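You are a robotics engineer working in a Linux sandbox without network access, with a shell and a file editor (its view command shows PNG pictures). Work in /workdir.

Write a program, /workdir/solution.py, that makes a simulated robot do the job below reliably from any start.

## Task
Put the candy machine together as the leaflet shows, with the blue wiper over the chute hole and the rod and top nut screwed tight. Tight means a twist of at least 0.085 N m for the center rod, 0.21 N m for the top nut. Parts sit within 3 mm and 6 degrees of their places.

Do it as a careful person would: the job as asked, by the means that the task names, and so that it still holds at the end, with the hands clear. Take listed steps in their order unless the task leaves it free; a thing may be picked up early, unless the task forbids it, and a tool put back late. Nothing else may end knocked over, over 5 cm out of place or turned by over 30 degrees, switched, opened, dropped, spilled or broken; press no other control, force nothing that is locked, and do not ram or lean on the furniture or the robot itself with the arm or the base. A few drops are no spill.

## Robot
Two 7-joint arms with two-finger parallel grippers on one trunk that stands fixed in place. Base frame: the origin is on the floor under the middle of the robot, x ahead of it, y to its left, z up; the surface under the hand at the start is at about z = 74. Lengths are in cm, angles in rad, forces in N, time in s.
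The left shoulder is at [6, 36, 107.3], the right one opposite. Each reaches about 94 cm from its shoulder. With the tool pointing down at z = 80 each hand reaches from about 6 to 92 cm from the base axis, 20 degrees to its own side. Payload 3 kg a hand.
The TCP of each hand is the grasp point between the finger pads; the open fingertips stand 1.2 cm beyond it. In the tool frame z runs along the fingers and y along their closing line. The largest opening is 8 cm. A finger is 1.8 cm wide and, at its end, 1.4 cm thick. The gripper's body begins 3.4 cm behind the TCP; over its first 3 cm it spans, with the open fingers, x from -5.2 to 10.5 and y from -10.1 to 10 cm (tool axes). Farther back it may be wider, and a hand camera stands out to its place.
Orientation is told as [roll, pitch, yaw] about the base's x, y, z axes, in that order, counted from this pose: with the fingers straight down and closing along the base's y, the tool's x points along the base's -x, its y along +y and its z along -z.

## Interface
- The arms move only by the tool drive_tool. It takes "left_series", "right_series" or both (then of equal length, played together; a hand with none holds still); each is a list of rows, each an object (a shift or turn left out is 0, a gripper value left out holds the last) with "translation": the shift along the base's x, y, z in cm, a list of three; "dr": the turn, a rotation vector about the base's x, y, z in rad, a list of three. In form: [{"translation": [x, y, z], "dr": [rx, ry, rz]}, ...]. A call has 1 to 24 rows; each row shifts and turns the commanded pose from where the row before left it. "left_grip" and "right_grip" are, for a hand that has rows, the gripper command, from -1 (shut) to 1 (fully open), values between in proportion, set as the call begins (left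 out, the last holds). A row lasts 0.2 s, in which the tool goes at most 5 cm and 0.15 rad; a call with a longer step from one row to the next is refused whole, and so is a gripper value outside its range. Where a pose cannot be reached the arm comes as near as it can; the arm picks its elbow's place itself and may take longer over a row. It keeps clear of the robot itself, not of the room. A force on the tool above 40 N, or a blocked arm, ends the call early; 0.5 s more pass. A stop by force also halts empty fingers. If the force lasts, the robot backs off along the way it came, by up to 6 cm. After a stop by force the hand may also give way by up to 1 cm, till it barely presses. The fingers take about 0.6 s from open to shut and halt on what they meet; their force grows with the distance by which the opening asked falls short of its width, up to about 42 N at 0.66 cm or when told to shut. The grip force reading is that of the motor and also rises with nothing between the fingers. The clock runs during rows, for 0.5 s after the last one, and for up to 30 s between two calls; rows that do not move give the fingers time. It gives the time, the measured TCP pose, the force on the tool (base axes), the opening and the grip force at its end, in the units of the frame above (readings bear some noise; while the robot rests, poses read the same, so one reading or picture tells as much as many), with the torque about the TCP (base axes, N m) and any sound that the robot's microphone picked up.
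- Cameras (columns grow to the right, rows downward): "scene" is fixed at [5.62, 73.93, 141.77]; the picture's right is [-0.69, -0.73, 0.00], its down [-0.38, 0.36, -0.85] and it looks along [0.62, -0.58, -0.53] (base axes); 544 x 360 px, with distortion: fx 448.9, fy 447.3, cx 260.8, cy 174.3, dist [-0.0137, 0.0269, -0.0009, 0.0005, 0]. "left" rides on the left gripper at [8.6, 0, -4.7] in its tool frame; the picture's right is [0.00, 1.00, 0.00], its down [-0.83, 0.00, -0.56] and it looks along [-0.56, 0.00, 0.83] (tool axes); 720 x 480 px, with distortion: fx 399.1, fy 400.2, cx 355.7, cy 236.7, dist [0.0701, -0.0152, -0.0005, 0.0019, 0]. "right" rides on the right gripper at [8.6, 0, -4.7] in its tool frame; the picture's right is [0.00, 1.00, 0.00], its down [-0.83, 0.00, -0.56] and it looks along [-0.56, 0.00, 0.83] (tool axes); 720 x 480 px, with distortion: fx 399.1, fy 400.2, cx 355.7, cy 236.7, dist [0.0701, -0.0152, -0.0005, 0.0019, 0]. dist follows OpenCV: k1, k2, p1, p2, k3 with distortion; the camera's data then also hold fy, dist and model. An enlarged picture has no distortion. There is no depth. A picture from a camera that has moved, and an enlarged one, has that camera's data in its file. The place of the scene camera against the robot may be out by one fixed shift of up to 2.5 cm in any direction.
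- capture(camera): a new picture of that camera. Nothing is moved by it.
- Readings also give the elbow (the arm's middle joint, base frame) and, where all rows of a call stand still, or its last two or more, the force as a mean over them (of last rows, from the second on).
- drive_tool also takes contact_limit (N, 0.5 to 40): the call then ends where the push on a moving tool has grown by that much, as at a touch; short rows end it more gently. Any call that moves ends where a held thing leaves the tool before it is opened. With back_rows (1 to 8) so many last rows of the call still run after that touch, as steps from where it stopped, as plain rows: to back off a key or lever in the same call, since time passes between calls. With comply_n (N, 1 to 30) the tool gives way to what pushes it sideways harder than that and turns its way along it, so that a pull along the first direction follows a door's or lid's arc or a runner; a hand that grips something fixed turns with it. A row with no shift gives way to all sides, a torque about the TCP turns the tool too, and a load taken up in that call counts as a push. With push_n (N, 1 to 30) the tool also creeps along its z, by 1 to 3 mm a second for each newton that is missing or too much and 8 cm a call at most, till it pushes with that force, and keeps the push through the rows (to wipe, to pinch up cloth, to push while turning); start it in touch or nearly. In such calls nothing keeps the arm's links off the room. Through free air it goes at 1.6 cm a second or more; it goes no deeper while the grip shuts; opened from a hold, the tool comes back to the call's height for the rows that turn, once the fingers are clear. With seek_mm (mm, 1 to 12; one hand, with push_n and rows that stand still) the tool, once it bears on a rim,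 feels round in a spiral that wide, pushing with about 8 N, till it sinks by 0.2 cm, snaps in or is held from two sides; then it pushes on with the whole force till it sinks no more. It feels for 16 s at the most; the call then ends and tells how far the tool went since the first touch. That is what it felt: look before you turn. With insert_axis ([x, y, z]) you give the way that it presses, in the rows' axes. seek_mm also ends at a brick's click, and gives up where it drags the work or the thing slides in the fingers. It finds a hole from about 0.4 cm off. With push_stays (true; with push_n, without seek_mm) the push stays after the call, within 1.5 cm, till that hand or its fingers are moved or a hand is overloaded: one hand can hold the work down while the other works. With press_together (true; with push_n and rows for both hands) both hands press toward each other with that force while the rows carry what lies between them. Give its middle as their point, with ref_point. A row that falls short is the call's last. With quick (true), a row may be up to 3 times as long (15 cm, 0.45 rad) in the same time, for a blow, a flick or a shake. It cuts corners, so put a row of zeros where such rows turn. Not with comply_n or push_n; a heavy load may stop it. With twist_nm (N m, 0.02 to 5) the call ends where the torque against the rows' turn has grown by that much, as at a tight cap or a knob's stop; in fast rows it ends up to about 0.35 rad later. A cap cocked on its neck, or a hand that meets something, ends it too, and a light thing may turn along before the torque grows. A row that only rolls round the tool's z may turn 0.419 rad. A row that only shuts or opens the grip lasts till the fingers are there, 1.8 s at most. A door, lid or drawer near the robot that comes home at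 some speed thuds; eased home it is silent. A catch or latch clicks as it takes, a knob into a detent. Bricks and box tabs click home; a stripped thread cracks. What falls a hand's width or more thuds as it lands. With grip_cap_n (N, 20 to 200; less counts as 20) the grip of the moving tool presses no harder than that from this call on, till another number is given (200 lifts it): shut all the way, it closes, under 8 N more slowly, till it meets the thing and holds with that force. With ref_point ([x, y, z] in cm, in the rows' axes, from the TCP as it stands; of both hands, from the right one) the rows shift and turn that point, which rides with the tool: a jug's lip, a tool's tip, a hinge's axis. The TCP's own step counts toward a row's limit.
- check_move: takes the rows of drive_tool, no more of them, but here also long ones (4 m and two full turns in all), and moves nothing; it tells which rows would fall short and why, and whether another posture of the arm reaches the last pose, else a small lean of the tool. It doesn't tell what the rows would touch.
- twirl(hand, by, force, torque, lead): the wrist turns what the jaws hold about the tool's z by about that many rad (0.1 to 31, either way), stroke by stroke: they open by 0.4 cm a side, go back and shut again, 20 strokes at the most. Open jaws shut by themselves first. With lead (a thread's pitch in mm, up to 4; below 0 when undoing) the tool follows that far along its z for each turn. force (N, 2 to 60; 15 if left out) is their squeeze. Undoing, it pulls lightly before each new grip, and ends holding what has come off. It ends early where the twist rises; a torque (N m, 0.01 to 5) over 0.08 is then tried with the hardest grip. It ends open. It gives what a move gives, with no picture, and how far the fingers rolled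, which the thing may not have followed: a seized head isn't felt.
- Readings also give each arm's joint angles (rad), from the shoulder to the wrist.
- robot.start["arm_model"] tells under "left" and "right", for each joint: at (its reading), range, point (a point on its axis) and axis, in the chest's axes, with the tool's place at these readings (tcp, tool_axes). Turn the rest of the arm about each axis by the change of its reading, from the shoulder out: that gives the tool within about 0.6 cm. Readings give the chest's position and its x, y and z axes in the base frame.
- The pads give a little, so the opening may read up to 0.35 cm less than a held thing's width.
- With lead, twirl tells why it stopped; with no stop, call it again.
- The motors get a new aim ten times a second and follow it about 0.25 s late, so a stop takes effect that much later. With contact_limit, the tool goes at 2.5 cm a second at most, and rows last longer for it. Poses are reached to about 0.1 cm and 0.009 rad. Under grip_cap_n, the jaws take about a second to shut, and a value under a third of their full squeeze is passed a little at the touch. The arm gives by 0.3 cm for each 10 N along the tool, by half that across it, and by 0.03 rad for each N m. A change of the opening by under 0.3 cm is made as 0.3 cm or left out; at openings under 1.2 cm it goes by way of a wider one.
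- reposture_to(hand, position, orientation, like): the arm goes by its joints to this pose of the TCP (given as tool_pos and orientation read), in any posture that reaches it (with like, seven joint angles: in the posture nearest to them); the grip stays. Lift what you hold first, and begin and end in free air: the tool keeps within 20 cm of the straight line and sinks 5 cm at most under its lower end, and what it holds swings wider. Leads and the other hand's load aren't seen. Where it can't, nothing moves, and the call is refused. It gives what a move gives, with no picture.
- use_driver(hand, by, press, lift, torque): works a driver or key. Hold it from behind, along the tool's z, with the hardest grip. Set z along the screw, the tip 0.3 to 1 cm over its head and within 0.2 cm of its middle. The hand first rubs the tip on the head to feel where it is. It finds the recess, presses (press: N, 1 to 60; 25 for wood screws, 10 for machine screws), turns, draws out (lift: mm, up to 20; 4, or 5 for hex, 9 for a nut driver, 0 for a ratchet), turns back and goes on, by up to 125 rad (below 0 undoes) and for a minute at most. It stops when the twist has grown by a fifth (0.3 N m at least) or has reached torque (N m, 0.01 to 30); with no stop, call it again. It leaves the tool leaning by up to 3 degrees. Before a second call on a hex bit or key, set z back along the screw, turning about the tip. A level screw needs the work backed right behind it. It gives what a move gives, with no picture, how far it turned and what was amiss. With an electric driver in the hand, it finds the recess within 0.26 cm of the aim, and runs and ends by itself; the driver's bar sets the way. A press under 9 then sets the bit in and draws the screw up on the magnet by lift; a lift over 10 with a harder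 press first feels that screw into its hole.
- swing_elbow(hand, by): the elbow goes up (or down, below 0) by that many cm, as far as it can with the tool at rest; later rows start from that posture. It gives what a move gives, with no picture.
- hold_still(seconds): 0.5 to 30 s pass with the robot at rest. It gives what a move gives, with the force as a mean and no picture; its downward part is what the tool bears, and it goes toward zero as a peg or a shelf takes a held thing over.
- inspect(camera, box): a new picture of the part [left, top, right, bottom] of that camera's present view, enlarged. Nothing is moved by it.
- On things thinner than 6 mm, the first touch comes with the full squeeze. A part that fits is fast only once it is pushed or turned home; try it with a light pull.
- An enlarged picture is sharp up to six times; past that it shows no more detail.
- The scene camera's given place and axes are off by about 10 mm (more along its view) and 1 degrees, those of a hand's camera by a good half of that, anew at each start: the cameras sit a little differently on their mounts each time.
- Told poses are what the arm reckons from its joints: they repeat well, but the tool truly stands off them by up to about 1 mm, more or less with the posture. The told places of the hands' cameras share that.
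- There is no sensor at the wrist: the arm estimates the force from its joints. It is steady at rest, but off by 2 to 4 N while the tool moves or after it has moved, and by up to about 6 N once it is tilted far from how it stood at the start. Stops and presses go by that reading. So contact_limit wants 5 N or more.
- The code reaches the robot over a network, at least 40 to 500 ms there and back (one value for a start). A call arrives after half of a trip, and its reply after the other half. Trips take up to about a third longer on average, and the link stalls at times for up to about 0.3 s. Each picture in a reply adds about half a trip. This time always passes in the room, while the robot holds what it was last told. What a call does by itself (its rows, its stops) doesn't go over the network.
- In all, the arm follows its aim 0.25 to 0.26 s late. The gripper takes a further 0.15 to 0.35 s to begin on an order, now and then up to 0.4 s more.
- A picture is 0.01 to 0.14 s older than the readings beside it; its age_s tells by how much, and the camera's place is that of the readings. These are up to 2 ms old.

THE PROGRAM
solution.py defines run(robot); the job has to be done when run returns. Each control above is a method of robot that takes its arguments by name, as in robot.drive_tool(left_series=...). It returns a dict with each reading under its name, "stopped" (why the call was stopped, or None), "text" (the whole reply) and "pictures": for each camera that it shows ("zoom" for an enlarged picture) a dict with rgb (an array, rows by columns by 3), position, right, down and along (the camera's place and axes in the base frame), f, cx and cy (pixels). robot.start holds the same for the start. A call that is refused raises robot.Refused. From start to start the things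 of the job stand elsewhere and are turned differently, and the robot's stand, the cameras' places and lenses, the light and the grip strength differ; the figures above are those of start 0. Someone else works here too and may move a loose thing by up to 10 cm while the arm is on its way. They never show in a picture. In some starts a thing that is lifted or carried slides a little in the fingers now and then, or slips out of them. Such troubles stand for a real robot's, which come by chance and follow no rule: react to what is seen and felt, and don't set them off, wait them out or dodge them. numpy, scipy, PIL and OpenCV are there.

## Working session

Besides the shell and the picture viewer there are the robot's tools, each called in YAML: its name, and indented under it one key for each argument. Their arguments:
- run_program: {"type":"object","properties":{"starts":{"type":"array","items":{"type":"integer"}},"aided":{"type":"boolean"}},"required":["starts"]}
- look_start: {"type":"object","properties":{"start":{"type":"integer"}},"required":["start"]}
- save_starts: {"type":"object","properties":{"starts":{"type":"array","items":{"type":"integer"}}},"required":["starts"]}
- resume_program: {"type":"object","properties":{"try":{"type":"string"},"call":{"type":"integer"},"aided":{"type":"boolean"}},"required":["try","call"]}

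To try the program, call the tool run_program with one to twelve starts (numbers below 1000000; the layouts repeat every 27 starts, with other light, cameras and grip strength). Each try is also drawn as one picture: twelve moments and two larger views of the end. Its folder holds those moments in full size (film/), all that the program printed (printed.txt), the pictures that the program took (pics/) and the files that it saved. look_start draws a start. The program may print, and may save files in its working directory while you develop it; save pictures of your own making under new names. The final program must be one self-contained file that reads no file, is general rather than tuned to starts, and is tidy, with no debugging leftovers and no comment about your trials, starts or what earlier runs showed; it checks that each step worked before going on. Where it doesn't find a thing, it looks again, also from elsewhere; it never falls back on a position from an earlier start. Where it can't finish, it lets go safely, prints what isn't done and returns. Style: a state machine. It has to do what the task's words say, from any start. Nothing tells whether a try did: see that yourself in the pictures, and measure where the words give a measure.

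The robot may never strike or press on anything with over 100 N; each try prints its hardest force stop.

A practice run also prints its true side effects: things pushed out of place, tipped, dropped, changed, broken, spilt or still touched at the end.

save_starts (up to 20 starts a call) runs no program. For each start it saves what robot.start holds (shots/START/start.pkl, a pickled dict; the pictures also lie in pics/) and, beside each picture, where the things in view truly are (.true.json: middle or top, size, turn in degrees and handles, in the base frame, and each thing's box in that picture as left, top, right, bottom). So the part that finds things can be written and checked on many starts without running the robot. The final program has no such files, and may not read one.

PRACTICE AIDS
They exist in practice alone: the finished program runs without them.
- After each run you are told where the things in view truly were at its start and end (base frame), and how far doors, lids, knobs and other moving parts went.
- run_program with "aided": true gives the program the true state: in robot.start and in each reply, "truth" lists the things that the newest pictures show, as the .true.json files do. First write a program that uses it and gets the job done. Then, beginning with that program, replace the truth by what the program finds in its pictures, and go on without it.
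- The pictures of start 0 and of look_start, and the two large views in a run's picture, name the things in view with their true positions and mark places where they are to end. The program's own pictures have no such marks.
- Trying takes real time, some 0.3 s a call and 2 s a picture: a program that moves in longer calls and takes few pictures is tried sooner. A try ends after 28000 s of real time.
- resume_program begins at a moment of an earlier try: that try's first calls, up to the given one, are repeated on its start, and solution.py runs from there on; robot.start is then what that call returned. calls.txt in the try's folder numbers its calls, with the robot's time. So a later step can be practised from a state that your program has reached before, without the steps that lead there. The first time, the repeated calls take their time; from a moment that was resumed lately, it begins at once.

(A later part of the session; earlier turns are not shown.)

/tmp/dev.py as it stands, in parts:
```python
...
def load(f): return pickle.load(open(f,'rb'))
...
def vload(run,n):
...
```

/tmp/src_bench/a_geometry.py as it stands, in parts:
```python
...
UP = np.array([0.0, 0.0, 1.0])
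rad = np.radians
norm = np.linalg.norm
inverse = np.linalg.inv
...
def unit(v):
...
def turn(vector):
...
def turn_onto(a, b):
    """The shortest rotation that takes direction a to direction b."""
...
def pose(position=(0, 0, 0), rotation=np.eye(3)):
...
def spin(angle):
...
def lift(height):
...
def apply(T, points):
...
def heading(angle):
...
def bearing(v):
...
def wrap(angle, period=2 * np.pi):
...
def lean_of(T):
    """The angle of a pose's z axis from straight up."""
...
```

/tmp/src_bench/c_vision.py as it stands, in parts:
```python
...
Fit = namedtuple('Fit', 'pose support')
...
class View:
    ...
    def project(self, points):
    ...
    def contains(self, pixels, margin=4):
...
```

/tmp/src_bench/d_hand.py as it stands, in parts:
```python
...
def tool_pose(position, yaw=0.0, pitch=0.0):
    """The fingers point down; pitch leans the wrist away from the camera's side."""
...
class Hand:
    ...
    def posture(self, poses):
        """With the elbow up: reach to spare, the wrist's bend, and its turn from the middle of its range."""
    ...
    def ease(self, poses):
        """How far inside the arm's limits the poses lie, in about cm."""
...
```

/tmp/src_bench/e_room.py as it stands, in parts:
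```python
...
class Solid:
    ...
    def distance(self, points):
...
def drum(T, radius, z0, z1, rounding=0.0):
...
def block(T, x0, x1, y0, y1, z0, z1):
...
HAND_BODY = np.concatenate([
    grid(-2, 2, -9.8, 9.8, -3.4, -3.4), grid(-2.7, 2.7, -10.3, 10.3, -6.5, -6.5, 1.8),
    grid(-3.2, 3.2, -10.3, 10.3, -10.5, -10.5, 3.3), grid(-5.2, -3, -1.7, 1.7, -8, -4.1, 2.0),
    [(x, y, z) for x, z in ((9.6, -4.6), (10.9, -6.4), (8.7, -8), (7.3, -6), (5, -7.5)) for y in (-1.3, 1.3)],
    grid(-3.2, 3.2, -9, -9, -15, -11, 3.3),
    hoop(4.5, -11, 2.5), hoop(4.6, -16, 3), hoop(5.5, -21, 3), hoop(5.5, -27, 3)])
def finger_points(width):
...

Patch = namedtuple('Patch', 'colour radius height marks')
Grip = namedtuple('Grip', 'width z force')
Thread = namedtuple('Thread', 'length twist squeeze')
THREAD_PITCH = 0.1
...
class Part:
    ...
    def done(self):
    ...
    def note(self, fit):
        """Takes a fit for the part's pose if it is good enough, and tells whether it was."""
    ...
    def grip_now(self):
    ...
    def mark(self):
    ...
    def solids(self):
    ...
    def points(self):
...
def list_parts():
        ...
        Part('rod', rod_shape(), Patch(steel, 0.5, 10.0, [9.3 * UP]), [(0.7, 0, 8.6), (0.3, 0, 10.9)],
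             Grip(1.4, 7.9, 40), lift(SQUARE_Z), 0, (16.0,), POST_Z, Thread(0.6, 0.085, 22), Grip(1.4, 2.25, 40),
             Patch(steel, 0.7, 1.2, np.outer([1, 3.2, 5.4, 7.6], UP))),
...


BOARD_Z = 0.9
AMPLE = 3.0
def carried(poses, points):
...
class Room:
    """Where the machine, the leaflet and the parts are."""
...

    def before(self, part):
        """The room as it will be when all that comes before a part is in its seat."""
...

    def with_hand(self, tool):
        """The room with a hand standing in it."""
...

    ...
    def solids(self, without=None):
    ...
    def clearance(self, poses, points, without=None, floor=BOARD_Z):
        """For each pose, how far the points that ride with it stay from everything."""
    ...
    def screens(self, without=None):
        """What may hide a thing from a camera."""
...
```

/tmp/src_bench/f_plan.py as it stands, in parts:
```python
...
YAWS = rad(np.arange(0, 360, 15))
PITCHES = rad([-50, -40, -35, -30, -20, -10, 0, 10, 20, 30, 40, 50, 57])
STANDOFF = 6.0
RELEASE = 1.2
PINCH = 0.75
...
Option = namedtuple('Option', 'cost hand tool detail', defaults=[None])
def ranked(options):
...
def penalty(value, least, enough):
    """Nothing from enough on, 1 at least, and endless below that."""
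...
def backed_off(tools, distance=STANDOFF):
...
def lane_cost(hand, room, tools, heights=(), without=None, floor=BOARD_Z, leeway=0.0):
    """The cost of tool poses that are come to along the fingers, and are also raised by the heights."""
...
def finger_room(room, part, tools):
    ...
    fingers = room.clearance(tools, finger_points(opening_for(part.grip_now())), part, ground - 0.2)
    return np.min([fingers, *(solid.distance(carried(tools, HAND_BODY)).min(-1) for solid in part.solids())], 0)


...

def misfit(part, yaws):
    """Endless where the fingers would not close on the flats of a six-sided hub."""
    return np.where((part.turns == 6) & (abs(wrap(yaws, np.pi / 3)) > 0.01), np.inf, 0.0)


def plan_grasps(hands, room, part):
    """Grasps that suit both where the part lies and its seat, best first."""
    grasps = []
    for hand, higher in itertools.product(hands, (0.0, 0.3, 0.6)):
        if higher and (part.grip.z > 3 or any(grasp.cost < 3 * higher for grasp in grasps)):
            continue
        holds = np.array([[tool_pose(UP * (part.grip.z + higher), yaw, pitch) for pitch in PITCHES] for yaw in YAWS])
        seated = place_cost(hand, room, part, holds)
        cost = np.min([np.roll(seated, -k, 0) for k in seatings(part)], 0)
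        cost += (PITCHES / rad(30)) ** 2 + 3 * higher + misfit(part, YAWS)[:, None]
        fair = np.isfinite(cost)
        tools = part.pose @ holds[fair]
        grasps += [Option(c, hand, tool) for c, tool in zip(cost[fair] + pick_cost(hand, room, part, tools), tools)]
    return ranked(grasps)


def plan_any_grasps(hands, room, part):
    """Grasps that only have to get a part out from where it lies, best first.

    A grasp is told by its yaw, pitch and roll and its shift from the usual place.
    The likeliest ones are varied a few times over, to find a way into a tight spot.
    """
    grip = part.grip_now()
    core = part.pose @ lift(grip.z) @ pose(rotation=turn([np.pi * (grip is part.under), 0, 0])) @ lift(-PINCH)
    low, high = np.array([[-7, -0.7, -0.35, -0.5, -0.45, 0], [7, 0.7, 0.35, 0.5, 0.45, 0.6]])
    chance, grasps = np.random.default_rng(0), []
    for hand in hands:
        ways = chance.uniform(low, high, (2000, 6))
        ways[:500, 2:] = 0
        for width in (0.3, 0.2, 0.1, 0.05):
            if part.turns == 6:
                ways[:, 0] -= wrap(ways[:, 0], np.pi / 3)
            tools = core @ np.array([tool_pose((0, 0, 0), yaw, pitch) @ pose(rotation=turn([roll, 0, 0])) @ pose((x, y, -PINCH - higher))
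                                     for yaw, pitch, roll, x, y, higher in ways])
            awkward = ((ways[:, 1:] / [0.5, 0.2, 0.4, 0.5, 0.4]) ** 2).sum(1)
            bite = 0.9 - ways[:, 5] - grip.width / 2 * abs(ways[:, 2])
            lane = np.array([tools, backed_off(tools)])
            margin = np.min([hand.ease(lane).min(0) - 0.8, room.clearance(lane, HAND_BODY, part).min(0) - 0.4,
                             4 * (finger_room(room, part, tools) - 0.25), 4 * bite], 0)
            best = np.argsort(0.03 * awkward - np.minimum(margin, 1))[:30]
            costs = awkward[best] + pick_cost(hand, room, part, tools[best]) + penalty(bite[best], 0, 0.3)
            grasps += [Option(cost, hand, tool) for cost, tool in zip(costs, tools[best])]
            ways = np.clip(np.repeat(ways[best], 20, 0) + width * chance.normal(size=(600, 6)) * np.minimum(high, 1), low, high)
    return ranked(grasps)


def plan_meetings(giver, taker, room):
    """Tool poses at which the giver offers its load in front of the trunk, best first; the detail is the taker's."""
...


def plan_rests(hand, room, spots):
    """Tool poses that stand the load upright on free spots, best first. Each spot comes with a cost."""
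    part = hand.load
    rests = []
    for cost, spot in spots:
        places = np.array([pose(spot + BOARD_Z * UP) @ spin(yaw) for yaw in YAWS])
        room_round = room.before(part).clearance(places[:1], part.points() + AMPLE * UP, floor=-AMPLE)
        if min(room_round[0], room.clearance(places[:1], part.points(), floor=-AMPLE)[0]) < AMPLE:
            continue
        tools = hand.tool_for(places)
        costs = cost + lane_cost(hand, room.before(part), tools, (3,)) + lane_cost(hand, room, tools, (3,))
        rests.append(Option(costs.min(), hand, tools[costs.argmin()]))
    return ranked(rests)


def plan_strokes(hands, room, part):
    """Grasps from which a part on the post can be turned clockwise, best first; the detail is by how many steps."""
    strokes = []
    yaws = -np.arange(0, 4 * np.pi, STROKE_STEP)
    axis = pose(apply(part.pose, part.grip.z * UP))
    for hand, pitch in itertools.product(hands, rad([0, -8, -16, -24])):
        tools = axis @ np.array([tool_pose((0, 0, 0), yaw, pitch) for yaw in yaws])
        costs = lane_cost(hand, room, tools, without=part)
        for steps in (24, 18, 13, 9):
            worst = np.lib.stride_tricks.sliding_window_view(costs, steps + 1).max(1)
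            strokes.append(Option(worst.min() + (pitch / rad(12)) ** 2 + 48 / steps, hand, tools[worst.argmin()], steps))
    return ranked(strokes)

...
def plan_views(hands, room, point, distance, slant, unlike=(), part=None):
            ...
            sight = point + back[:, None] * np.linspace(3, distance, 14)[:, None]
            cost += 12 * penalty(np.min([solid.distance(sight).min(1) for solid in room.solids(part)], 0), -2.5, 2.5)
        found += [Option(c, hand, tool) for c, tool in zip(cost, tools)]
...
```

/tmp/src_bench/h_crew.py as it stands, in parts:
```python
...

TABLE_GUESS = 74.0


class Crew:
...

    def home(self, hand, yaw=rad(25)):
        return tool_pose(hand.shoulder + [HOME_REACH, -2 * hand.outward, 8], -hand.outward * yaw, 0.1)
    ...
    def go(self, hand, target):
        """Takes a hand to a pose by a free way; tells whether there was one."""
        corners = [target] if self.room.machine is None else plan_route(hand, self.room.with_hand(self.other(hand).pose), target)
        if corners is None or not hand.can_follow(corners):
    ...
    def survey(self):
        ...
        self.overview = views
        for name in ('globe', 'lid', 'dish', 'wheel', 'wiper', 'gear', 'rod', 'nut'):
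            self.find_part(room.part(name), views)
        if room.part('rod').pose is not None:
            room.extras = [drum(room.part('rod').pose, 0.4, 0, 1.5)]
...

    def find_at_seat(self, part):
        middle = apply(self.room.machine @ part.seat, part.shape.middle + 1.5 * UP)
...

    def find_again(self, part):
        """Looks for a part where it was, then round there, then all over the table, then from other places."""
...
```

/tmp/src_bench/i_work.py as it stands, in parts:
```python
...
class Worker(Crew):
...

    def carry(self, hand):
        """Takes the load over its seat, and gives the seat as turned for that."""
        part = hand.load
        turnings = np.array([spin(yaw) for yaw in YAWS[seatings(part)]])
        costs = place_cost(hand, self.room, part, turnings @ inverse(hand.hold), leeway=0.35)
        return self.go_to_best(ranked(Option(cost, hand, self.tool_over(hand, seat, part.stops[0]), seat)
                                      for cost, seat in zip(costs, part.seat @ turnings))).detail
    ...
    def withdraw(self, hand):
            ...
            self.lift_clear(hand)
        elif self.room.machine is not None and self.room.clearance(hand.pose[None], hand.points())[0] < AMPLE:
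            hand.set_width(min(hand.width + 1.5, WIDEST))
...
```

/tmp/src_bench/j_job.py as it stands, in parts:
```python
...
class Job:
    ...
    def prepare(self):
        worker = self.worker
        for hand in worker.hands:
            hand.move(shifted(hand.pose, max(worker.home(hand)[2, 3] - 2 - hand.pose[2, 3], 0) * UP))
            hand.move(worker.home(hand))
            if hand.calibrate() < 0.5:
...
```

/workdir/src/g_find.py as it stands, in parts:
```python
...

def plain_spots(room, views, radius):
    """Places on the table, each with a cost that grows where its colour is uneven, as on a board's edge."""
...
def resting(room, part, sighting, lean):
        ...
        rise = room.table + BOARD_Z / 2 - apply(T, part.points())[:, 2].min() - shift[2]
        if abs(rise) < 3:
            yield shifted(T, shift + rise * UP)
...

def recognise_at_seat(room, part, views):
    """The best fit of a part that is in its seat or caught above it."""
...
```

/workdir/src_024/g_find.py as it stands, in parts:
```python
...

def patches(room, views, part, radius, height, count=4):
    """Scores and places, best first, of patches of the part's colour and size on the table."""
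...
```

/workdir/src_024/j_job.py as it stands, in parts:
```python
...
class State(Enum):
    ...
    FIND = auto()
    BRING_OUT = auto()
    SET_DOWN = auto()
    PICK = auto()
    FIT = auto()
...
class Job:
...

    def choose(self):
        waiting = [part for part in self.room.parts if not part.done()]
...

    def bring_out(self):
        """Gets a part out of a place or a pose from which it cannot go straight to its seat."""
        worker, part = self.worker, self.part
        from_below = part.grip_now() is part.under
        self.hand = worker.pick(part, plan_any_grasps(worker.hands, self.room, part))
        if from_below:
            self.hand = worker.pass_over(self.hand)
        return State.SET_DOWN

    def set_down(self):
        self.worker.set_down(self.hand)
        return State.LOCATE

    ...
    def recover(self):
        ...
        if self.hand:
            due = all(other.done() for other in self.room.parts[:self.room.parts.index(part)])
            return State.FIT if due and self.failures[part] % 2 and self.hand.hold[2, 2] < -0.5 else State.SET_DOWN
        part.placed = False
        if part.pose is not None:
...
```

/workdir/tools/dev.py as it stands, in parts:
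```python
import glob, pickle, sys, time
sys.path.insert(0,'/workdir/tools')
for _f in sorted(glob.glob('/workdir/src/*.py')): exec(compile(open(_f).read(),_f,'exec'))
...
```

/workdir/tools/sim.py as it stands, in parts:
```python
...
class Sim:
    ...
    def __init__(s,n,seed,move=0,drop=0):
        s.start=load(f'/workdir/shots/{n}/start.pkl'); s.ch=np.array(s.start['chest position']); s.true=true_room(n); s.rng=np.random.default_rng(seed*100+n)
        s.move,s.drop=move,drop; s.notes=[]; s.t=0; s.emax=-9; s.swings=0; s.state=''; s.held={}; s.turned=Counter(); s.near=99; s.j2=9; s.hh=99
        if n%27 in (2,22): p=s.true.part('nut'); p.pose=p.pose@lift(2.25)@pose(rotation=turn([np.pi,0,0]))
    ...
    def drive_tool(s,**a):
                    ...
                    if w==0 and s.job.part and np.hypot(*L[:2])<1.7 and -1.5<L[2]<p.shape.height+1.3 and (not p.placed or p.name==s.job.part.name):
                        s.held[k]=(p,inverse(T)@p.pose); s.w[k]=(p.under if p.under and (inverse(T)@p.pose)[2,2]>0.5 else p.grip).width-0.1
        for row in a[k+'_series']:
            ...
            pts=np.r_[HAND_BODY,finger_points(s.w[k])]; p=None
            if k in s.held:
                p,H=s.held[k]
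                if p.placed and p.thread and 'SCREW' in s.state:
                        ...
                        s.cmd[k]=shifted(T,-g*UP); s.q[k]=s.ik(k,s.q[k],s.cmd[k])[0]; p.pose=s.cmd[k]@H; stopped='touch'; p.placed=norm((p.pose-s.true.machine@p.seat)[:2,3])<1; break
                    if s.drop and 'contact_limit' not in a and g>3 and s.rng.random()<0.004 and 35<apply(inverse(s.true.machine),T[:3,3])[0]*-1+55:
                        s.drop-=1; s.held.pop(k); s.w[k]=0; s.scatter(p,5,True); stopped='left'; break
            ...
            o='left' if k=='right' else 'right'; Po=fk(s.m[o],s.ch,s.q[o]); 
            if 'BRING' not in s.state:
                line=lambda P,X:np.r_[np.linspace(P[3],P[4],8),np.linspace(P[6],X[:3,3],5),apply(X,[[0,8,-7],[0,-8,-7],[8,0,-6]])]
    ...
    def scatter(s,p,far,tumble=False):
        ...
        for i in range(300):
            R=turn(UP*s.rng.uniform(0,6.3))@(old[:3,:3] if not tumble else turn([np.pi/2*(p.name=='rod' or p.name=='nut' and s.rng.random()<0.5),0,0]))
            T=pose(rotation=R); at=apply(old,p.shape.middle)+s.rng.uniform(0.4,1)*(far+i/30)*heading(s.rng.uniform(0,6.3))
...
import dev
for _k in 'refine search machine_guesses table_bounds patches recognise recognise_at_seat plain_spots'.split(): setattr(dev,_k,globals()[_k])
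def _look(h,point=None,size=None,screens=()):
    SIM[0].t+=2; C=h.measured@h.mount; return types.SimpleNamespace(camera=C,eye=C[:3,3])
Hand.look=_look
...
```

```bash
cd /workdir && cat > /tmp/e.py <<'EOF'
import sys; sys.path.insert(0,'/workdir/tools')
from ed import *
sub('e_room.py','''

Patch = namedtuple(''','''

def body_solids(tool):
    return [block(tool, -2.2, 2.2, -10, 10, -7, -3.4), block(tool, -3.2, 3.2, -10.3, 10.3, -15, -6),
            block(tool, -5.2, 10.9, -1.7, 1.7, -8, -4.1), drum(tool, 5.5, -28, -10)]


def finger_solids(tool, width):
    return [block(tool, -1, 1, *sorted(side * np.array([width / 2, width / 2 + thickness])), z0, z1)
            for side in (-1, 1) for thickness, z0, z1 in ((1.5, -1.2, 1.22), (2.6, -3.4, -1.2))]


def distance_to(solids, points):
    """How far sets of points stay from all of the solids."""
    return np.min([solid.distance(points).min(-1) for solid in solids], 0)


Patch = namedtuple(''')
subfn('e_room.py','with_hand','''
    def with_hand(self, hand):
        """The room with a hand and its load standing in it."""
        room = copy.copy(self)
        room.extras = [*self.extras, *body_solids(hand.pose), *finger_solids(hand.pose, hand.width)]
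        if hand.load:
            room.extras += replace(hand.load, pose=hand.held_pose()).solids()
        return room
''')
sub('e_room.py','''    def before(self, part):''','''    def due(self, part):
        return all(other.done() for other in self.parts[:self.parts.index(part)])

    def before(self, part):''')
sub('h_crew.py',"self.room.with_hand(self.other(hand).pose)","self.room.with_hand(self.other(hand))")
sub('f_plan.py',"return np.min([fingers, *(solid.distance(carried(tools, HAND_BODY)).min(-1) for solid in part.solids())], 0)",
 "return np.minimum(fingers, distance_to(part.solids(), carried(tools, HAND_BODY)))")
sub('f_plan.py',"np.min([solid.distance(sight).min(1) for solid in room.solids(part)], 0)","distance_to(room.solids(part), sight)")
subfn('f_plan.py','misfit','''
def misfit(part, yaws):
    """Endless where the fingers would not close on the flats of a six-sided hub."""
    return np.where((part.turns == 6) & (abs(wrap(yaws, np.pi / 3)) > 0.01), np.inf, 0.0)


def usual_holds(hand, room, part, higher=0.0):
    """Tool poses in a part's frame for each of YAWS and PITCHES, with their costs at the seat and in themselves."""
    holds = np.array([[tool_pose(UP * (part.grip.z + higher), yaw, pitch) for pitch in PITCHES] for yaw in YAWS])
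    seated = place_cost(hand, room, part, holds)
    return (holds, np.min([np.roll(seated, -k, 0) for k in seatings(part)], 0),
            (PITCHES / rad(30)) ** 2 + 3 * higher + misfit(part, YAWS)[:, None])
''')
subfn('f_plan.py','plan_grasps','''
def plan_grasps(hands, room, part):
    """Grasps that suit both where the part lies and its seat, best first."""
    grasps = []
    for hand, higher in itertools.product(hands, (0.0, 0.3, 0.6)):
        if higher and (part.grip.z > 3 or any(grasp.cost < 3 * higher for grasp in grasps)):
            continue
        holds, seated, awkward = usual_holds(hand, room, part, higher)
        fair = np.isfinite(seated + awkward)
        tools = part.pose @ holds[fair]
        costs = (seated + awkward)[fair] + pick_cost(hand, room, part, tools)
        grasps += [Option(cost, hand, tool) for cost, tool in zip(costs, tools)]
    return ranked(grasps)
''')
subfn('f_plan.py','plan_any_grasps','''
def plan_any_grasps(hands, room, part):
    """Grasps that only have to get a part out from where it lies, best first.

    A grasp is told by its yaw, pitch and roll and its shift from the usual place.
    The likeliest ones are varied a few times over, to find a way into a tight spot.
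    """
    grip = part.grip_now()
    core = part.pose @ lift(grip.z) @ pose(rotation=turn([np.pi * (grip is part.under), 0, 0])) @ lift(-PINCH)
    steepest = min(0.7 + lean_of(core), 1.7)
    low, high = np.array([[-7, -steepest, -0.35, -0.5, -0.45, 0], [7, steepest, 0.35, 0.5, 0.45, 0.6]])
    chance, grasps = np.random.default_rng(0), []
    for hand in hands:
        ways = chance.uniform(low, high, (2400, 6))
        ways[:800, 2:] = 0
        for width in (0.3, 0.2, 0.1, 0.05):
            if part.turns == 6 and grip is part.grip:
                ways[:, 0] -= wrap(ways[:, 0], np.pi / 3)
            tools = core @ np.array([tool_pose((0, 0, 0), yaw, pitch) @ pose(rotation=turn([roll, 0, 0])) @ pose((x, y, -PINCH - higher))
                                     for yaw, pitch, roll, x, y, higher in ways])
            awkward = ((ways[:, 1:] / [0.9, 0.2, 0.4, 0.5, 0.4]) ** 2).sum(1) + (np.arccos(-tools[:, 2, 2]) / 0.6) ** 2
            bite = 0.3 + 0.6 * abs(np.cos(ways[:, 1])) - ways[:, 5] - grip.width / 2 * abs(ways[:, 2])
            lane = np.array([tools, backed_off(tools)])
            margin = np.min([hand.ease(lane).min(0) - 0.8, room.clearance(lane, HAND_BODY, part).min(0) - 0.4,
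                             4 * (finger_room(room, part, tools) - 0.25), 4 * bite], 0)
            best = np.argsort(0.03 * awkward - np.minimum(margin, 1))[:30]
            costs = awkward[best] + pick_cost(hand, room, part, tools[best]) + penalty(bite[best], 0, 0.3)
            grasps += [Option(cost, hand, tool) for cost, tool in zip(costs, tools[best])]
            ways = np.clip(np.repeat(ways[best], 20, 0) + width * chance.normal(size=(600, 6)) * np.minimum(high, 1), low, high)
    return ranked(grasps)
''')
subfn('f_plan.py','plan_meetings','''
def plan_takeovers(giver, taker, room):
    """The taker's poses in the frame of the giver's load that keep the hands apart, best first."""
    part, held = giver.load, inverse(giver.hold)
    holds, seated, costs = usual_holds(taker, room, part)
    if not part.turns:
        holds = spin(wrap(bearing(held[:3, 1]), YAWS[1])) @ holds
    if room.due(part):
        costs = costs + np.minimum(seated, 12)
    lane = np.array([backed_off(holds, distance) for distance in (0, 1, 2.5, STANDOFF)])
    body, fingers = carried(lane, HAND_BODY), carried(lane, finger_points(opening_for(part.grip)))
    bodies_apart = np.min([distance_to(body_solids(held), body), distance_to(body_solids(held), fingers),
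                           distance_to(finger_solids(held, giver.width), body)], (0, 1))
    fingers_apart = distance_to(finger_solids(held, giver.width + RELEASE), fingers).min(0)
    costs = costs + 2 * penalty(bodies_apart, 0.8, 2.5) + 2 * penalty(fingers_apart, 0.2, 0.6)
    return ranked(Option(cost, taker, hold) for cost, hold in zip(costs.ravel(), holds.reshape(-1, 4, 4)))


def plan_meetings(giver, taker, room):
    """Tool poses at which the giver offers its load in front of the trunk, best first; the detail is the taker's."""
    def cost_for(hand, tools):
        return lane_cost(hand, room, tools, floor=4.0) + 0.2 * abs(hand.posture(tools)[2]) + 3 * tools[:, 0, 2] ** 2

    towards = bearing(taker.shoulder - giver.shoulder)
    places = np.array([pose((giver.shoulder + taker.shoulder) / 2 + [ahead, 0, -3], turn_onto(UP, heading(towards + slew)))
                       @ spin(roll) for ahead in (50, 44) for slew in rad([0, -15, 15]) for roll in YAWS])
    offers = places @ inverse(giver.hold)
    offered, meetings = cost_for(giver, offers), []
    for takeover in plan_takeovers(giver, taker, room)[:16]:
        takes = places @ takeover.tool
        costs = takeover.cost + offered + cost_for(taker, takes)
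        meetings += [Option(cost, giver, offer, take) for cost, offer, take in zip(costs, offers, takes)]
    return ranked(meetings)
''')
subfn('f_plan.py','plan_rests','''
def plan_rests(hand, room, spots):
    """Tool poses that stand the load on free spots, upright or nearly, best first. Each spot comes with a cost."""
    part = hand.load
    tips = np.repeat([0, -0.28, 0.28], len(YAWS))
    closing = unit(inverse(hand.hold)[:3, 1] * [1, 1, 0])
    stances = np.array([spin(yaw) @ pose(rotation=turn(tip * closing)) for tip, yaw in zip(tips, np.tile(YAWS, 3))])
    stances = shifted(stances, (BOARD_Z - carried(stances, part.points())[..., 2].min(1))[:, None] * UP)
    rests = []
    for cost, spot in spots:
        places = shifted(stances, spot)
        room_round = room.before(part).clearance(places[:1], part.points() + AMPLE * UP, floor=-AMPLE)
        if min(room_round[0], room.clearance(places[:1], part.points(), floor=-AMPLE)[0]) < AMPLE:
            continue
        tools = hand.tool_for(places)
        costs = cost + 60 * abs(tips) + lane_cost(hand, room.before(part), tools, (3,)) + lane_cost(hand, room, tools, (3,))
        rests.append(Option(costs.min(), hand, tools[costs.argmin()]))
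    return ranked(rests)


def plan_seatings(hand, room):
    """The turns at which a hand can seat its load, best first, as seats in the machine's frame."""
    part = hand.load
    turnings = np.array([spin(yaw) for yaw in YAWS[seatings(part)]])
    costs = place_cost(hand, room, part, turnings @ inverse(hand.hold), leeway=0.35)
    return ranked(Option(cost, hand, None, seat) for cost, seat in zip(costs, part.seat @ turnings))
''')
subfn('i_work.py','carry','''
    def carry(self, hand):
        """Takes the load over its seat, and gives the seat as turned for that."""
        return self.go_to_best([seating._replace(tool=self.tool_over(hand, seating.detail, hand.load.stops[0]))
                                for seating in plan_seatings(hand, self.room)]).detail
''')
subfn('j_job.py','bring_out','''
    def bring_out(self):
        """Gets a part out of a place or a pose from which it cannot go straight to its seat."""
        worker, part = self.worker, self.part
        from_below = part.grip_now() is part.under
        self.hand = worker.pick(part, plan_any_grasps(worker.hands, self.room, part))
        return State.PASS_OVER if from_below else State.SET_DOWN

    def pass_over(self):
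        self.hand = self.worker.pass_over(self.hand)
        return State.FIT if self.can_fit() else State.SET_DOWN
''')
sub('j_job.py',"    BRING_OUT = auto()\n","    BRING_OUT = auto()\n    PASS_OVER = auto()\n")
sub('j_job.py','''    def choose(self):''','''    def can_fit(self):
        """Whether the part that is held can go to its seat as it is."""
        return self.room.due(self.part) and bool(plan_seatings(self.hand, self.room))

    def choose(self):''')
sub('j_job.py','''            due = all(other.done() for other in self.room.parts[:self.room.parts.index(part)])
            return State.FIT if due and self.failures[part] % 2 and self.hand.hold[2, 2] < -0.5 else State.SET_DOWN
''','''            if self.hand.hold[2, 2] > -0.3 and part.under:
                return State.PASS_OVER
            return State.FIT if self.failures[part] % 2 and self.can_fit() else State.SET_DOWN
''')
sub('h_crew.py','''        for name in ('globe', 'lid', 'dish', 'wheel', 'wiper', 'gear', 'rod', 'nut'):
            self.find_part(room.part(name), views)
''','''        self.find_parts(room.parts, views)
''')
sub('h_crew.py','''    def find_at_seat(self, part):''','''    def find_parts(self, parts, wide_views, fallen=False):
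        """Looks for parts, the plainest first, and gives those that were not found."""
        return [part for part in sorted(parts, key=lambda part: PLAINEST.index(part.name))
                if not self.find_part(part, wide_views, fallen)]

    def find_at_seat(self, part):''')
sub('h_crew.py',"TABLE_GUESS = 74.0\n","TABLE_GUESS = 74.0\nPLAINEST = ('globe', 'lid', 'dish', 'wheel', 'wiper', 'gear', 'rod', 'nut')\n")
subfn('h_crew.py','find_again','''
    def views_round(self, point):
        first = self.wide_view(point)
        return [first, self.wide_view(point, [first.eye])]

    def find_again(self, part):
        """Looks for a part where it was, then round there, then all over the table, then from other places.

        Other parts that are seen to have left their places are looked for along with it.
        """
        room, missing = self.room, [part]
        rounds = [self.sweep, lambda: self.sweep((-45, -25, 0, 25, 45), -12)]
        if part.pose is not None:
            if norm((part.pose - room.machine @ part.seat)[:2, 3]) < 9 and self.find_at_seat(part):
                return
            last = Sighting(0.0, part.mark(), part.patch)
            rounds.insert(0, lambda: self.views_round(last.point * [1, 1, 0] + room.table * UP))
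        for number, look_round in enumerate(rounds):
            views = look_round()
            strayed = [other for other in room.parts if other is not part and has_strayed(room, views, other)]
            for other in strayed:
                other.pose = None
            missing = self.find_parts(missing + strayed, views, fallen=True)
            if number == 0 and part in missing and part.pose is not None and self.find_near(part, last, fallen=True):
                missing.remove(part)
            if not missing:
                return
        if part in missing:
            raise Trouble(f'the {part.name} is nowhere to be seen')
''')
sub('g_find.py','''def plain_spots(''','''def has_strayed(room, views, part):
    """Whether a part that waits on the table should show in the views and does not."""
    if part.pose is None or part.placed or not any(view.contains(view.project(part.mark()), 40) for view in views):
        return False
    return all(norm((sighting.point - part.mark())[:2]) > 2 for sighting in sightings(room, views, part, part.patch))


def plain_spots(''')
s=open('/workdir/tools/sim.py').read()
a=s.index('def patches('); b=s.index('def recognise_at_seat')
s=s[:a]+'''def sightings(room,views,part,patch,*a,**k):
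    p=SIM[0].true.part(part.name); x=apply(p.pose,patch.marks[0])
    return [Sighting(1,x,patch)] if any(sees(v,x) for v in views) and abs(x[2]-74-patch.height)<3 else []
def recognise(room,part,sg,views,*a):
    p=SIM[0].true.part(part.name); return Fit(p.pose,.9 if norm((apply(p.pose,sg.patch.marks[0])-sg.point)[:2])<3 else .2)
'''+s[b:]
s=s.replace("table_bounds patches recognise","table_bounds sightings recognise")
s=s.replace("return types.SimpleNamespace(camera=C,eye=C[:3,3])","v=types.SimpleNamespace(camera=C,eye=C[:3,3]); v.project=lambda x:x; v.contains=lambda x,m:sees(v,x); return v")
s=s.replace("(p.under if p.under and (inverse(T)@p.pose)[2,2]>0.5 else p.grip)","(p.under if p.under and abs(apply(inverse(p.pose),apply(T,.75*UP))[2]-p.under.z-.75)<abs(apply(inverse(p.pose),apply(T,.75*UP))[2]-p.grip.z+.75) else p.grip)")
s=s.replace("turn([np.pi/2*(p.name=='rod' or p.name=='nut' and s.rng.random()<0.5),0,0]))","turn([rad(s.rng.choice(dict(rod=[90,90,83,100],nut=[0,180,131,90,45],gear=[0,120,124,180],lid=[0,180,108],dish=[0,180,20],globe=[0,0,60,90]).get(p.name,[0,20]))),0,0]))")
s=s.replace("if 'BRING' not in s.state:","if 'PASS' in s.state:\n                d=distance_to(body_solids(Po[2])+finger_solids(Po[2],s.w[o]),apply(T,pts))\n                if d<0.1: s.note(f'HANDS {d:.1f}')\n            else:")
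s=s.replace("if s.drop and 'contact_limit' not in a and g>3 and s.rng.random()<0.004 and","if s.drop and 'contact_limit' not in a and g>3 and s.rng.random()<0.02 and p.name in os.environ.get('ONLY',p.name) and p.name not in s.dropped and not s.dropped.append(p.name) and")
s=s.replace("s.move,s.drop=move,drop;","s.move,s.drop=move,drop; s.dropped=[];")
s=s.replace("if k in s.held:\n                p,H=s.held[k]","if k in s.held:\n                p,H=s.held[k]")
open('/workdir/tools/sim.py','w').write(s)
EOF
python /tmp/e.py && tools/build.sh && OMP_NUM_THREADS=1 OPENBLAS_NUM_THREADS=1 timeout 560 tools/py tools/sim.py 0,2,22,5
```

```text
2230 solution.py
0/0 ok t=1123+40 e=1.5 (SURVEY  y=48 j=[-0.1  0.4  0.1  1.8 -0.1  0.9 -2. ]) sw=4 j2=-0.24 hh=19 out=1
2/0 ok t=1170+40 e=0.8 (SURVEY  y=47 j=[-0.1  0.4  0.2  1.8 -0.2  0.9 -1.9]) sw=2 j2=-0.08 hh=8SET_DOWN nut right [ 56.  -5. 103.] out=1
22/0 ok t=1237+32 e=6.0 (SURVEY  y=42 j=[-0.5  0.4  0.4  1.9 -0.2  0.9 -2.8]) sw=11 j2=-0.18 hh=9SET_DOWN nut right [ 56.  -7. 103.] out=1
5/0 ok t=1080+26 e=5.4 (SURVEY  y=47 j=[-0.5  0.4  0.4  1.9 -0.2  0.8 -3.1]) sw=17 j2=-0.30 hh=22 out=0
```

```bash
cd /workdir && cat > /tmp/e.py <<'EOF'
import sys; sys.path.insert(0,'/workdir/tools')
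from ed import *
sub('i_work.py',"elif self.room.machine is not None and self.room.clearance(hand.pose[None], hand.points())[0] < AMPLE:",
 "elif (self.room.machine is not None\n              and self.room.with_hand(self.other(hand)).clearance(hand.pose[None], hand.points())[0] < AMPLE):")
sub('j_job.py','''        for hand in worker.hands:
            worker.withdraw(hand)
        if part is None:''','''        for hand in worker.empty_first():
            worker.withdraw(hand)
        if part is None:''')
sub('j_job.py','''            for hand in worker.hands:
                try:''','''            for hand in worker.empty_first():
                try:''')
sub('h_crew.py','''    def home(self''','''    def empty_first(self):
        return sorted(self.hands, key=lambda hand: hand.load is not None)

    def home(self''')
EOF
python /tmp/e.py && cat /tmp/bench_fallen.txt; export OMP_NUM_THREADS=1 OPENBLAS_NUM_THREADS=1; timeout 570 tools/py tools/sim.py 0,3,5,7,9,11,14,16 0 8 1
```

```text
0/1 ok t=1317+48 e=1.5 (SURVEY  y=48 j=[-0.1  0.4  0.1  1.8 -0.1  0.9 -2. ]) sw=2 j2=-0.24 hh=20 out=1
3/1 ok t=1302+35 e=4.7 (PICK wiper y=46 j=[-0.2  0.6  0.1  1.9  0.5  0.6 -1.8]) sw=7 j2=-0.28 hh=20 out=0
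5/1 ok t=1357+44 e=5.4 (SURVEY  y=47 j=[-0.5  0.4  0.4  1.9 -0.2  0.8 -3.1]) sw=29 j2=-0.30 hh=9FIT lid left [ 50.   6. 110.] out=1
    [PASS_OVER lid] HANDS 0.0
    [PASS_OVER lid] HANDS 0.1
7/1 ok t=1284+33 e=1.1 (SURVEY  y=42 j=[-0.   0.5 -0.   1.4 -0.1  1.2 -1.1]) sw=9 j2=-0.26 hh=22 out=0
9/1 ok t=1345+37 e=5.5 (SURVEY  y=42 j=[-0.4  0.5  0.3  1.6 -0.2  1.  -2.9]) sw=10 j2=-0.52 hh=12FIT rod right [ 51.  -2. 111.] out=1
11/1 ok t=1116+28 e=0.1 (SURVEY  y=46 j=[ 0.4 -0.  -0.4  1.9 -0.1  1.4 -0.4]) sw=0 j2=-0.35 hh=21 out=0
14/1 ok t=1453+44 e=2.0 (FIND wheel y=48 j=[ 1.2 -0.1 -1.1  1.9 -0.1  1.4 -0.3]) sw=3 j2=-0.20 hh=11FIT gear left [ 56.   8. 105.] out=2
16/1 FAIL t=727+45 e=1.6 (SURVEY  y=43 j=[-0.1  0.3 -0.   2.  -0.1  0.8 -1.9]) sw=3 j2=-0.33 hh=20 out=6
    [FIT wheel] dropped wheel to [14. 12.] lean 20
    [PICK wiper] dropped wiper to [14. 37.] lean 20
    [FIT rod] dropped rod to [ 1. 12.] lean 83
    FIT wheel
    PICK wiper
    FIT rod
    BRING_OUT rod
    BRING_OUT rod
    bring_out: no grasp suits the rod
    not done: the rod is not in its place
    not done: the globe is not in its place
    not done: the lid is not in its place
    not done: the nut is not in its place
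```

```bash
cd /workdir && cat > /tmp/e.py <<'EOF'
import sys; sys.path.insert(0,'/workdir/tools')
from ed import *
sub('f_plan.py',"""    body, fingers = carried(lane, HAND_BODY), carried(lane, finger_points(opening_for(part.grip)))
""","""    body = carried(lane, HAND_BODY)
    fingers = carried(lane, np.r_[finger_points(part.grip.width), finger_points(opening_for(part.grip))])
""")
sub('f_plan.py',"""    fingers_apart = distance_to(finger_solids(held, giver.width + RELEASE), fingers).min(0)
""","""    fingers_apart = distance_to(finger_solids(held, giver.width) + finger_solids(held, giver.width + RELEASE), fingers).min(0)
""")
sub('f_plan.py',"""    low, high = np.array([[-7, -steepest, -0.35, -0.5, -0.45, 0], [7, steepest, 0.35, 0.5, 0.45, 0.6]])
""","""    sideways = 2.2 if part.lying and grip is part.under else 0.5
    low, high = np.array([[-7, -steepest, -0.35, -sideways, -0.45, 0], [7, steepest, 0.35, sideways, 0.45, 0.6]])
""")
sub('f_plan.py',"""            awkward = ((ways[:, 1:] / [0.9, 0.2, 0.4, 0.5, 0.4]) ** 2).sum(1) + (np.arccos(-tools[:, 2, 2]) / 0.6) ** 2
            bite = 0.3 + 0.6 * abs(np.cos(ways[:, 1])) - ways[:, 5] - grip.width / 2 * abs(ways[:, 2])
""","""            awkward = ((ways[:, 1:] / [0.9, 0.2, 0.8 * sideways, 0.5, 0.4]) ** 2).sum(1) + (np.arccos(-tools[:, 2, 2]) / 0.6) ** 2
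            _, pitch, roll, x, _, higher = abs(ways.T)
            bite = np.minimum(0.3 + 0.6 * abs(np.cos(pitch)) - higher - grip.width / 2 * roll, 0.8 - x * abs(np.cos(pitch)))
""")
sub('e_room.py',"Grip(1.4, 2.25, 40)","Grip(1.4, 2.4, 40)")
s=open('/workdir/tools/sim.py').read()
s=s.replace("s.w[k]=(p.under if","s.w[k]=(p.grip if p.name=='rod' else p.under if")
open('/workdir/tools/sim.py','w').write(s)
EOF
python /tmp/e.py; cat /tmp/bench_fallen.txt; export OMP_NUM_THREADS=1 OPENBLAS_NUM_THREADS=1; ONLY=rod timeout 570 tools/py tools/sim.py 0,1,3,5,7,9,11,14,16,17,20,23 0 8 2
```

```text
gear True 18 [0.8  0.81 0.83 0.84 0.87 0.87 0.88 0.88 0.88 0.88 0.88 0.89 0.89 0.9 ]
      022_start35 v19 gear   TRUE  old 0.80 new 0.80 lean 0 err [-0.01 -0.08  0.07] 27.3s
      022_start30 v19 gear   TRUE  old 0.80 new 0.81 lean 1 err [ 0.03  0.01 -0.01] 27.6s
gear False 1 [0.89]
      022_start31 v27 gear   other old 0.89 new 0.89 lean 0 err [-21.73   5.96  -0.68] 1.8s
wheel True 16 [0.93 0.94 0.94 0.94 0.94 0.94 0.95 0.95 0.95 0.95 0.95 0.95 0.95 0.95]
      022_start30 v15 wheel  TRUE  old 0.93 new 0.93 lean 0 err [-0.03 -0.02 -0.02] 1.3s
      023_start76 v15 wheel  TRUE  old 0.94 new 0.94 lean 0 err [0.02 0.04 0.04] 1.2s
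wheel False 1 [0.95]
      022_start28 v40 wheel  other old 0.95 new 0.95 lean 0 err [-8.86 -1.46  0.03] 1.9s
wiper True 16 [0.85 0.86 0.88 0.89 0.9  0.9  0.9  0.91 0.91 0.91 0.91 0.91 0.92 0.92]
      022_start49 v17 wiper  TRUE  old 0.85 new 0.85 lean 13 err [-1.22 -0.85 -0.32] 6.9s
      023_start76 v17 wiper  TRUE  old 0.86 new 0.86 lean 12 err [-1.22 -0.8  -0.19] 2.0s
wiper False 2 [0.9 0.9]
      022_start29 v47 wiper  other old 0.90 new 0.90 lean 1 err [-0.56  7.72 -0.1 ] 2.9s
      022_start43 v48 wiper  other old 0.90 new 0.90 lean 13 err [ 0.52 10.66  0.05] 2.9s
rod True 16 [0.72 0.72 0.75 0.76 0.76 0.77 0.78 0.79 0.8  0.8  0.81 0.81 0.81 0.83]
      022_start30 v21 rod    TRUE  old 0.72 new 0.72 lean 0 err [ 0.01 -0.01 -0.02] 10.0s
      022_start40 v21 rod    TRUE  old 0.73 new 0.72 lean 0 err [ 0.07 -0.12 -0.02] 5.0s
globe True 16 [0.89 0.95 0.97 0.97 0.97 0.98 0.98 1.02 1.03 1.03 1.03 1.04 1.05 1.05]
      022_start33 v9 globe  TRUE  old 0.89 new 0.89 lean 8 err [ 0.02 -0.03 -0.01] 1.1s
      022_start40 v9 globe  TRUE  old 0.95 new 0.95 lean 9 err [-0.01 -0.04 -0.09] 1.0s
globe False 1 [0.99]
      023_start76 v78 globe  other old 0.99 new 0.99 lean 1 err [ 5.43 -7.89 -0.08] 2.0s
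lid True 16 [0.95 0.95 0.95 0.95 0.95 0.95 0.95 0.95 0.95 0.95 0.96 0.96 0.96 0.96]
      022_start33 v11 lid    TRUE  old 0.95 new 0.95 lean 0 err [-0.03 -0.04  0.07] 0.8s
      022_start49 v11 lid    TRUE  old 0.95 new 0.95 lean 0 err [-0.03 -0.03 -0.05] 0.8s
nut True 16 [0.85 0.89 0.9  0.91 0.94 0.95 0.95 0.95 0.95 0.95 0.96 0.96 0.96 0.96]
      023_start56 v23 nut    TRUE  old 0.85 new 0.85 lean 179 err [-0.17  0.11  0.29] 14.8s
      022_start49 v23 nut    TRUE  old 0.89 new 0.89 lean 179 err [ 0.   -0.03  0.  ] 16.1s
nut False 4 [0.97 0.95 0.95 0.93]
      023_start76 v70 nut    other old 0.97 new 0.97 lean 0 err [-19.52  55.83   0.1 ] 14.2s
      023_start54 v82 nut    other old 0.95 new 0.95 lean 1 err [-4.78  1.12  0.05] 14.3s
dish True 16 [0.87 0.88 0.88 0.88 0.89 0.91 0.91 0.91 0.91 0.92 0.93 0.93 0.93 0.94]
      023_start62 v13 dish   TRUE  old 0.87 new 0.87 lean 1 err [ 0.07 -0.04 -0.02] 0.7s
      022_start33 v13 dish   TRUE  old 0.88 new 0.88 lean 0 err [0.03 0.03 0.07] 0.8s
dish False 3 [0.95 0.95 0.89]
      022_start43 v161 dish   other old 0.95 new 0.95 lean 1 err [ -3.95 -15.27  -0.55] 1.2s
      022_start43 v140 dish   other old 0.95 new 0.95 lean 0 err [ -3.78 -15.48  -0.54] 1.2s
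0/2 FAIL t=594+47 e=1.5 (SURVEY  y=48 j=[-0.1  0.4  0.1  1.8 -0.1  0.9 -2. ]) sw=1 j2=-0.24 hh=19 out=6
    [FIT rod] dropped rod to [-3. -7.] lean 100
    FIT rod
    BRING_OUT rod
    BRING_OUT rod
    BRING_OUT rod
    BRING_OUT rod
    BRING_OUT rod
    bring_out: no grasp suits the rod
    not done: the rod is not in its place
    not done: the globe is not in its place
    not done: the lid is not in its place
    not done: the nut is not in its place
1/2 ok t=1022+19 e=11.4 (PICK wiper y=36 j=[-0.7  0.3 -0.1  2.7 -0.4  0.5 -0.3]) sw=6 j2=-0.78 hh=22 out=0
3/2 ok t=1179+24 e=3.8 (PICK wiper y=45 j=[-0.2  0.6  0.1  1.9  0.5  0.7 -1.8]) sw=4 j2=-0.28 hh=11FIT rod right [ 55.  -1. 111.] out=1
5/2 ok t=1080+20 e=5.4 (SURVEY  y=47 j=[-0.5  0.4  0.4  1.9 -0.2  0.8 -3.1]) sw=17 j2=-0.30 hh=22 out=0
7/2 ok t=1097+18 e=1.1 (SURVEY  y=42 j=[-0.   0.5 -0.   1.4 -0.1  1.2 -1.1]) sw=12 j2=-0.26 hh=25 out=0
9/2 ok t=1146+25 e=5.5 (SURVEY  y=42 j=[-0.4  0.5  0.3  1.6 -0.2  1.  -2.9]) sw=9 j2=-0.52 hh=11FIT rod right [ 51.  -1. 111.] out=1
11/2 ok t=1041+20 e=0.1 (SURVEY  y=46 j=[ 0.4 -0.  -0.4  1.9 -0.1  1.4 -0.4]) sw=0 j2=-0.35 hh=21 out=0
14/2 ok t=1052+20 e=0.8 (SURVEY  y=47 j=[-0.1  0.7  0.2  1.1 -0.2  1.3 -2. ]) sw=2 j2=-0.15 hh=19 out=0
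16/2 ok t=1179+23 e=1.6 (SURVEY  y=43 j=[-0.1  0.3 -0.   2.  -0.1  0.8 -1.9]) sw=5 j2=-0.33 hh=12FIT rod right [ 51.  -1. 112.] out=1
17/2 ok t=1072+20 e=3.9 (SURVEY  y=45 j=[-0.2  0.6  0.3  1.3 -0.2  1.2 -2.1]) sw=14 j2=-0.39 hh=21 out=0
20/2 ok t=1036+20 e=0.9 (SURVEY  y=42 j=[ 0.2 -0.1 -0.3  2.4 -0.1  0.8 -0.5]) sw=3 j2=-0.14 hh=21 out=0
23/2 ok t=1043+21 e=2.8 (SURVEY  y=39 j=[-0.1  0.5  0.1  1.4 -0.1  1.2 -1.9]) sw=3 j2=-0.13 hh=18 out=0
```

```bash
cd /workdir && cat > /tmp/t.py <<'EOF'
from dev import *
from bench_rec import cases
import os, multiprocessing as mp
def one(a):
    d,name=a; views=[vload(d['run'],k) for k in d['views']]
    room=Room(); room.machine=room.frame=views[0].d['machine']; part=room.part(name); patch=part.lying or part.patch
    for v in views: v.screens=v.screens[:2]
    pt=np.r_[d['guess'][:2],74+patch.height]
    fit=recognise(room,part,Sighting(0,pt,patch),views,True)
    return f"{name} on {d['name']} {fit.support:.2f} lean {np.degrees(lean_of(fit.pose)):.0f}"
if __name__=='__main__':
    C=cases('022_start27')+cases('022_start30')
    A=[(d,n) for d in C for n,on in (('rod','dish wheel nut'),('nut','rod dish wheel'),('dish','wheel nut lid'),('gear','wiper')) if d['name'] in on.split()]
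    with mp.Pool(2) as P: print('; '.join(P.map(one,A,1)))
EOF
OMP_NUM_THREADS=1 OPENBLAS_NUM_THREADS=1 timeout 570 tools/py /tmp/t.py
```

```text
dish on lid 0.46 lean 149; rod on dish 0.42 lean 20; nut on dish 0.28 lean 126; rod on wheel 0.40 lean 152; nut on wheel 0.38 lean 109; dish on wheel 0.36 lean 160; gear on wiper 0.30 lean 86; nut on rod 0.37 lean 86; rod on nut 0.42 lean 135; dish on nut 0.47 lean 134; rod on nut 0.55 lean 158; dish on nut 0.37 lean 161; dish on lid 0.44 lean 152; rod on dish 0.40 lean 131; nut on dish 0.44 lean 79; rod on wheel 0.42 lean 150; nut on wheel 0.38 lean 121; dish on wheel 0.39 lean 123; gear on wiper 0.29 lean 142; nut on rod 0.36 lean 93
```

```bash
cd /workdir && sed -i 's/if abs(rise) < 3:/if abs(rise) < 2.2:/' src/g_find.py && sed -i 's/s.rng.random()<0.02 and p.name in/s.rng.random()<0.035 and p.name in/' tools/sim.py; export OMP_NUM_THREADS=1 OPENBLAS_NUM_THREADS=1; timeout 1500 tools/py tools/sim.py all 2 4 3 > /tmp/sim.txt 2>&1; python - <<'EOF'
import re
for l in open('/tmp/sim.txt'):
    l=l.rstrip()
    if re.match(r'\d+/',l): print(' '.join(l.split()[:4]),l.split()[-1])
    elif not re.match(r'\s+[A-Z_]+ \w+$',l) and 'not done' not in l: print(l)
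EOF
```

```text
Still running in the background as job /tmp/bash_jobs.1000/fd2f95ca7ce2 (pid 6691).
```

```bash
cat /tmp/bash_jobs.1000/fd2f95ca7ce2/stdout
```

```text
0/3 FAIL t=415+34 e=1.5 out=6
    [FIT gear] dropped gear to [6. 6.] lean 124
    bring_out: no grasp suits the gear
1/3 FAIL t=1268+56 e=10.5 out=8
    [FIT gear] dropped gear to [10. 13.] lean 180
    [PICK gear] moved gear to [  9. -10.] lean 16
    [PICK gear] moved gear to [14. -5.] lean 16
    [FIT wiper] dropped wiper to [ 5. 13.] lean 0
    [FIT rod] dropped rod to [-0. 36.] lean 100
    [FIT globe] dropped globe to [  4. -33.] lean 90
    bring_out: no grasp suits the globe
2/3 ok t=1535+47 e=0.8 out=2
3/3 FAIL t=1023+33 e=3.5 out=2
    [PICK gear] moved gear to [ 5. 15.] lean 0
    [FIT gear] dropped gear to [5. 8.] lean 0
    [PICK rod] dropped rod to [ 1. 39.] lean 83
    [FIT lid] dropped lid to [-3. -8.] lean 108
    [BRING_OUT lid] moved lid to [ -4. -17.] lean 108
    pass_over: no way leads to the next place
    finish: no way leads to the next place
4/3 ok t=1439+38 e=2.7 out=1
5/3 ok t=1597+57 e=5.4 out=6
6/3 ok t=1527+34 e=6.5 out=1
7/3 ok t=1497+43 e=1.1 out=3
8/3 ok t=1485+41 e=4.8 out=2
9/3 ok t=1357+39 e=5.5 out=2
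10/3 ok t=1347+38 e=2.5 out=2
11/3 ok t=1190+31 e=0.2 out=0
12/3 ok t=1460+40 e=0.2 out=1
13/3 ok t=1450+39 e=0.0 out=1
14/3 FAIL t=1084+41 e=2.7 out=2
    [FIT wheel] dropped wheel to [ 9. 12.] lean 20
    [PICK wheel] moved wheel to [ 9. 18.] lean 20
    [FIT wiper] dropped wiper to [13. 40.] lean 20
    [PICK wiper] moved wiper to [11. 49.] lean 20
    [FIT rod] dropped rod to [-5. 39.] lean 100
    [FIT lid] dropped lid to [ 4. -9.] lean 108
    pass_over: no way leads to the next place
    finish: no way leads to the next place
15/3 ok t=1471+49 e=2.7 out=2
16/3 ok t=1327+31 e=1.6 out=0
17/3 ok t=1441+47 e=5.8 out=2
18/3 FAIL t=626+46 e=1.5 out=5
    [PICK wheel] moved wheel to [ 9. 15.] lean 0
    [PICK rod] moved rod to [ 7. 38.] lean 0
    [FIT rod] dropped rod to [1. 9.] lean 90
    bring_out: no grasp suits the rod
19/3 ok t=1424+38 e=0.1 out=1
20/3 ok t=1362+39 e=0.9 out=0
21/3 ok t=1507+42 e=1.2 out=2
22/3 ok t=1655+47 e=6.0 out=2
    [FIT gear] dropped gear to [12. 14.] lean 0
    [PICK wiper] moved wiper to [15. 47.] lean 0
    [PICK wiper] moved wiper to [13. 42.] lean 0
    [FIT nut] dropped nut to [  7. -11.] lean 131
    [PICK dish] dropped dish to [  9. -14.] lean 0
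    fit: no way leads the left hand home
23/3 ok t=1507+51 e=3.5 out=2
24/3 ok t=1473+49 e=2.6 out=3
25/3 ok t=1457+36 e=3.5 out=2
26/3 ok t=1464+52 e=3.3 out=3
```

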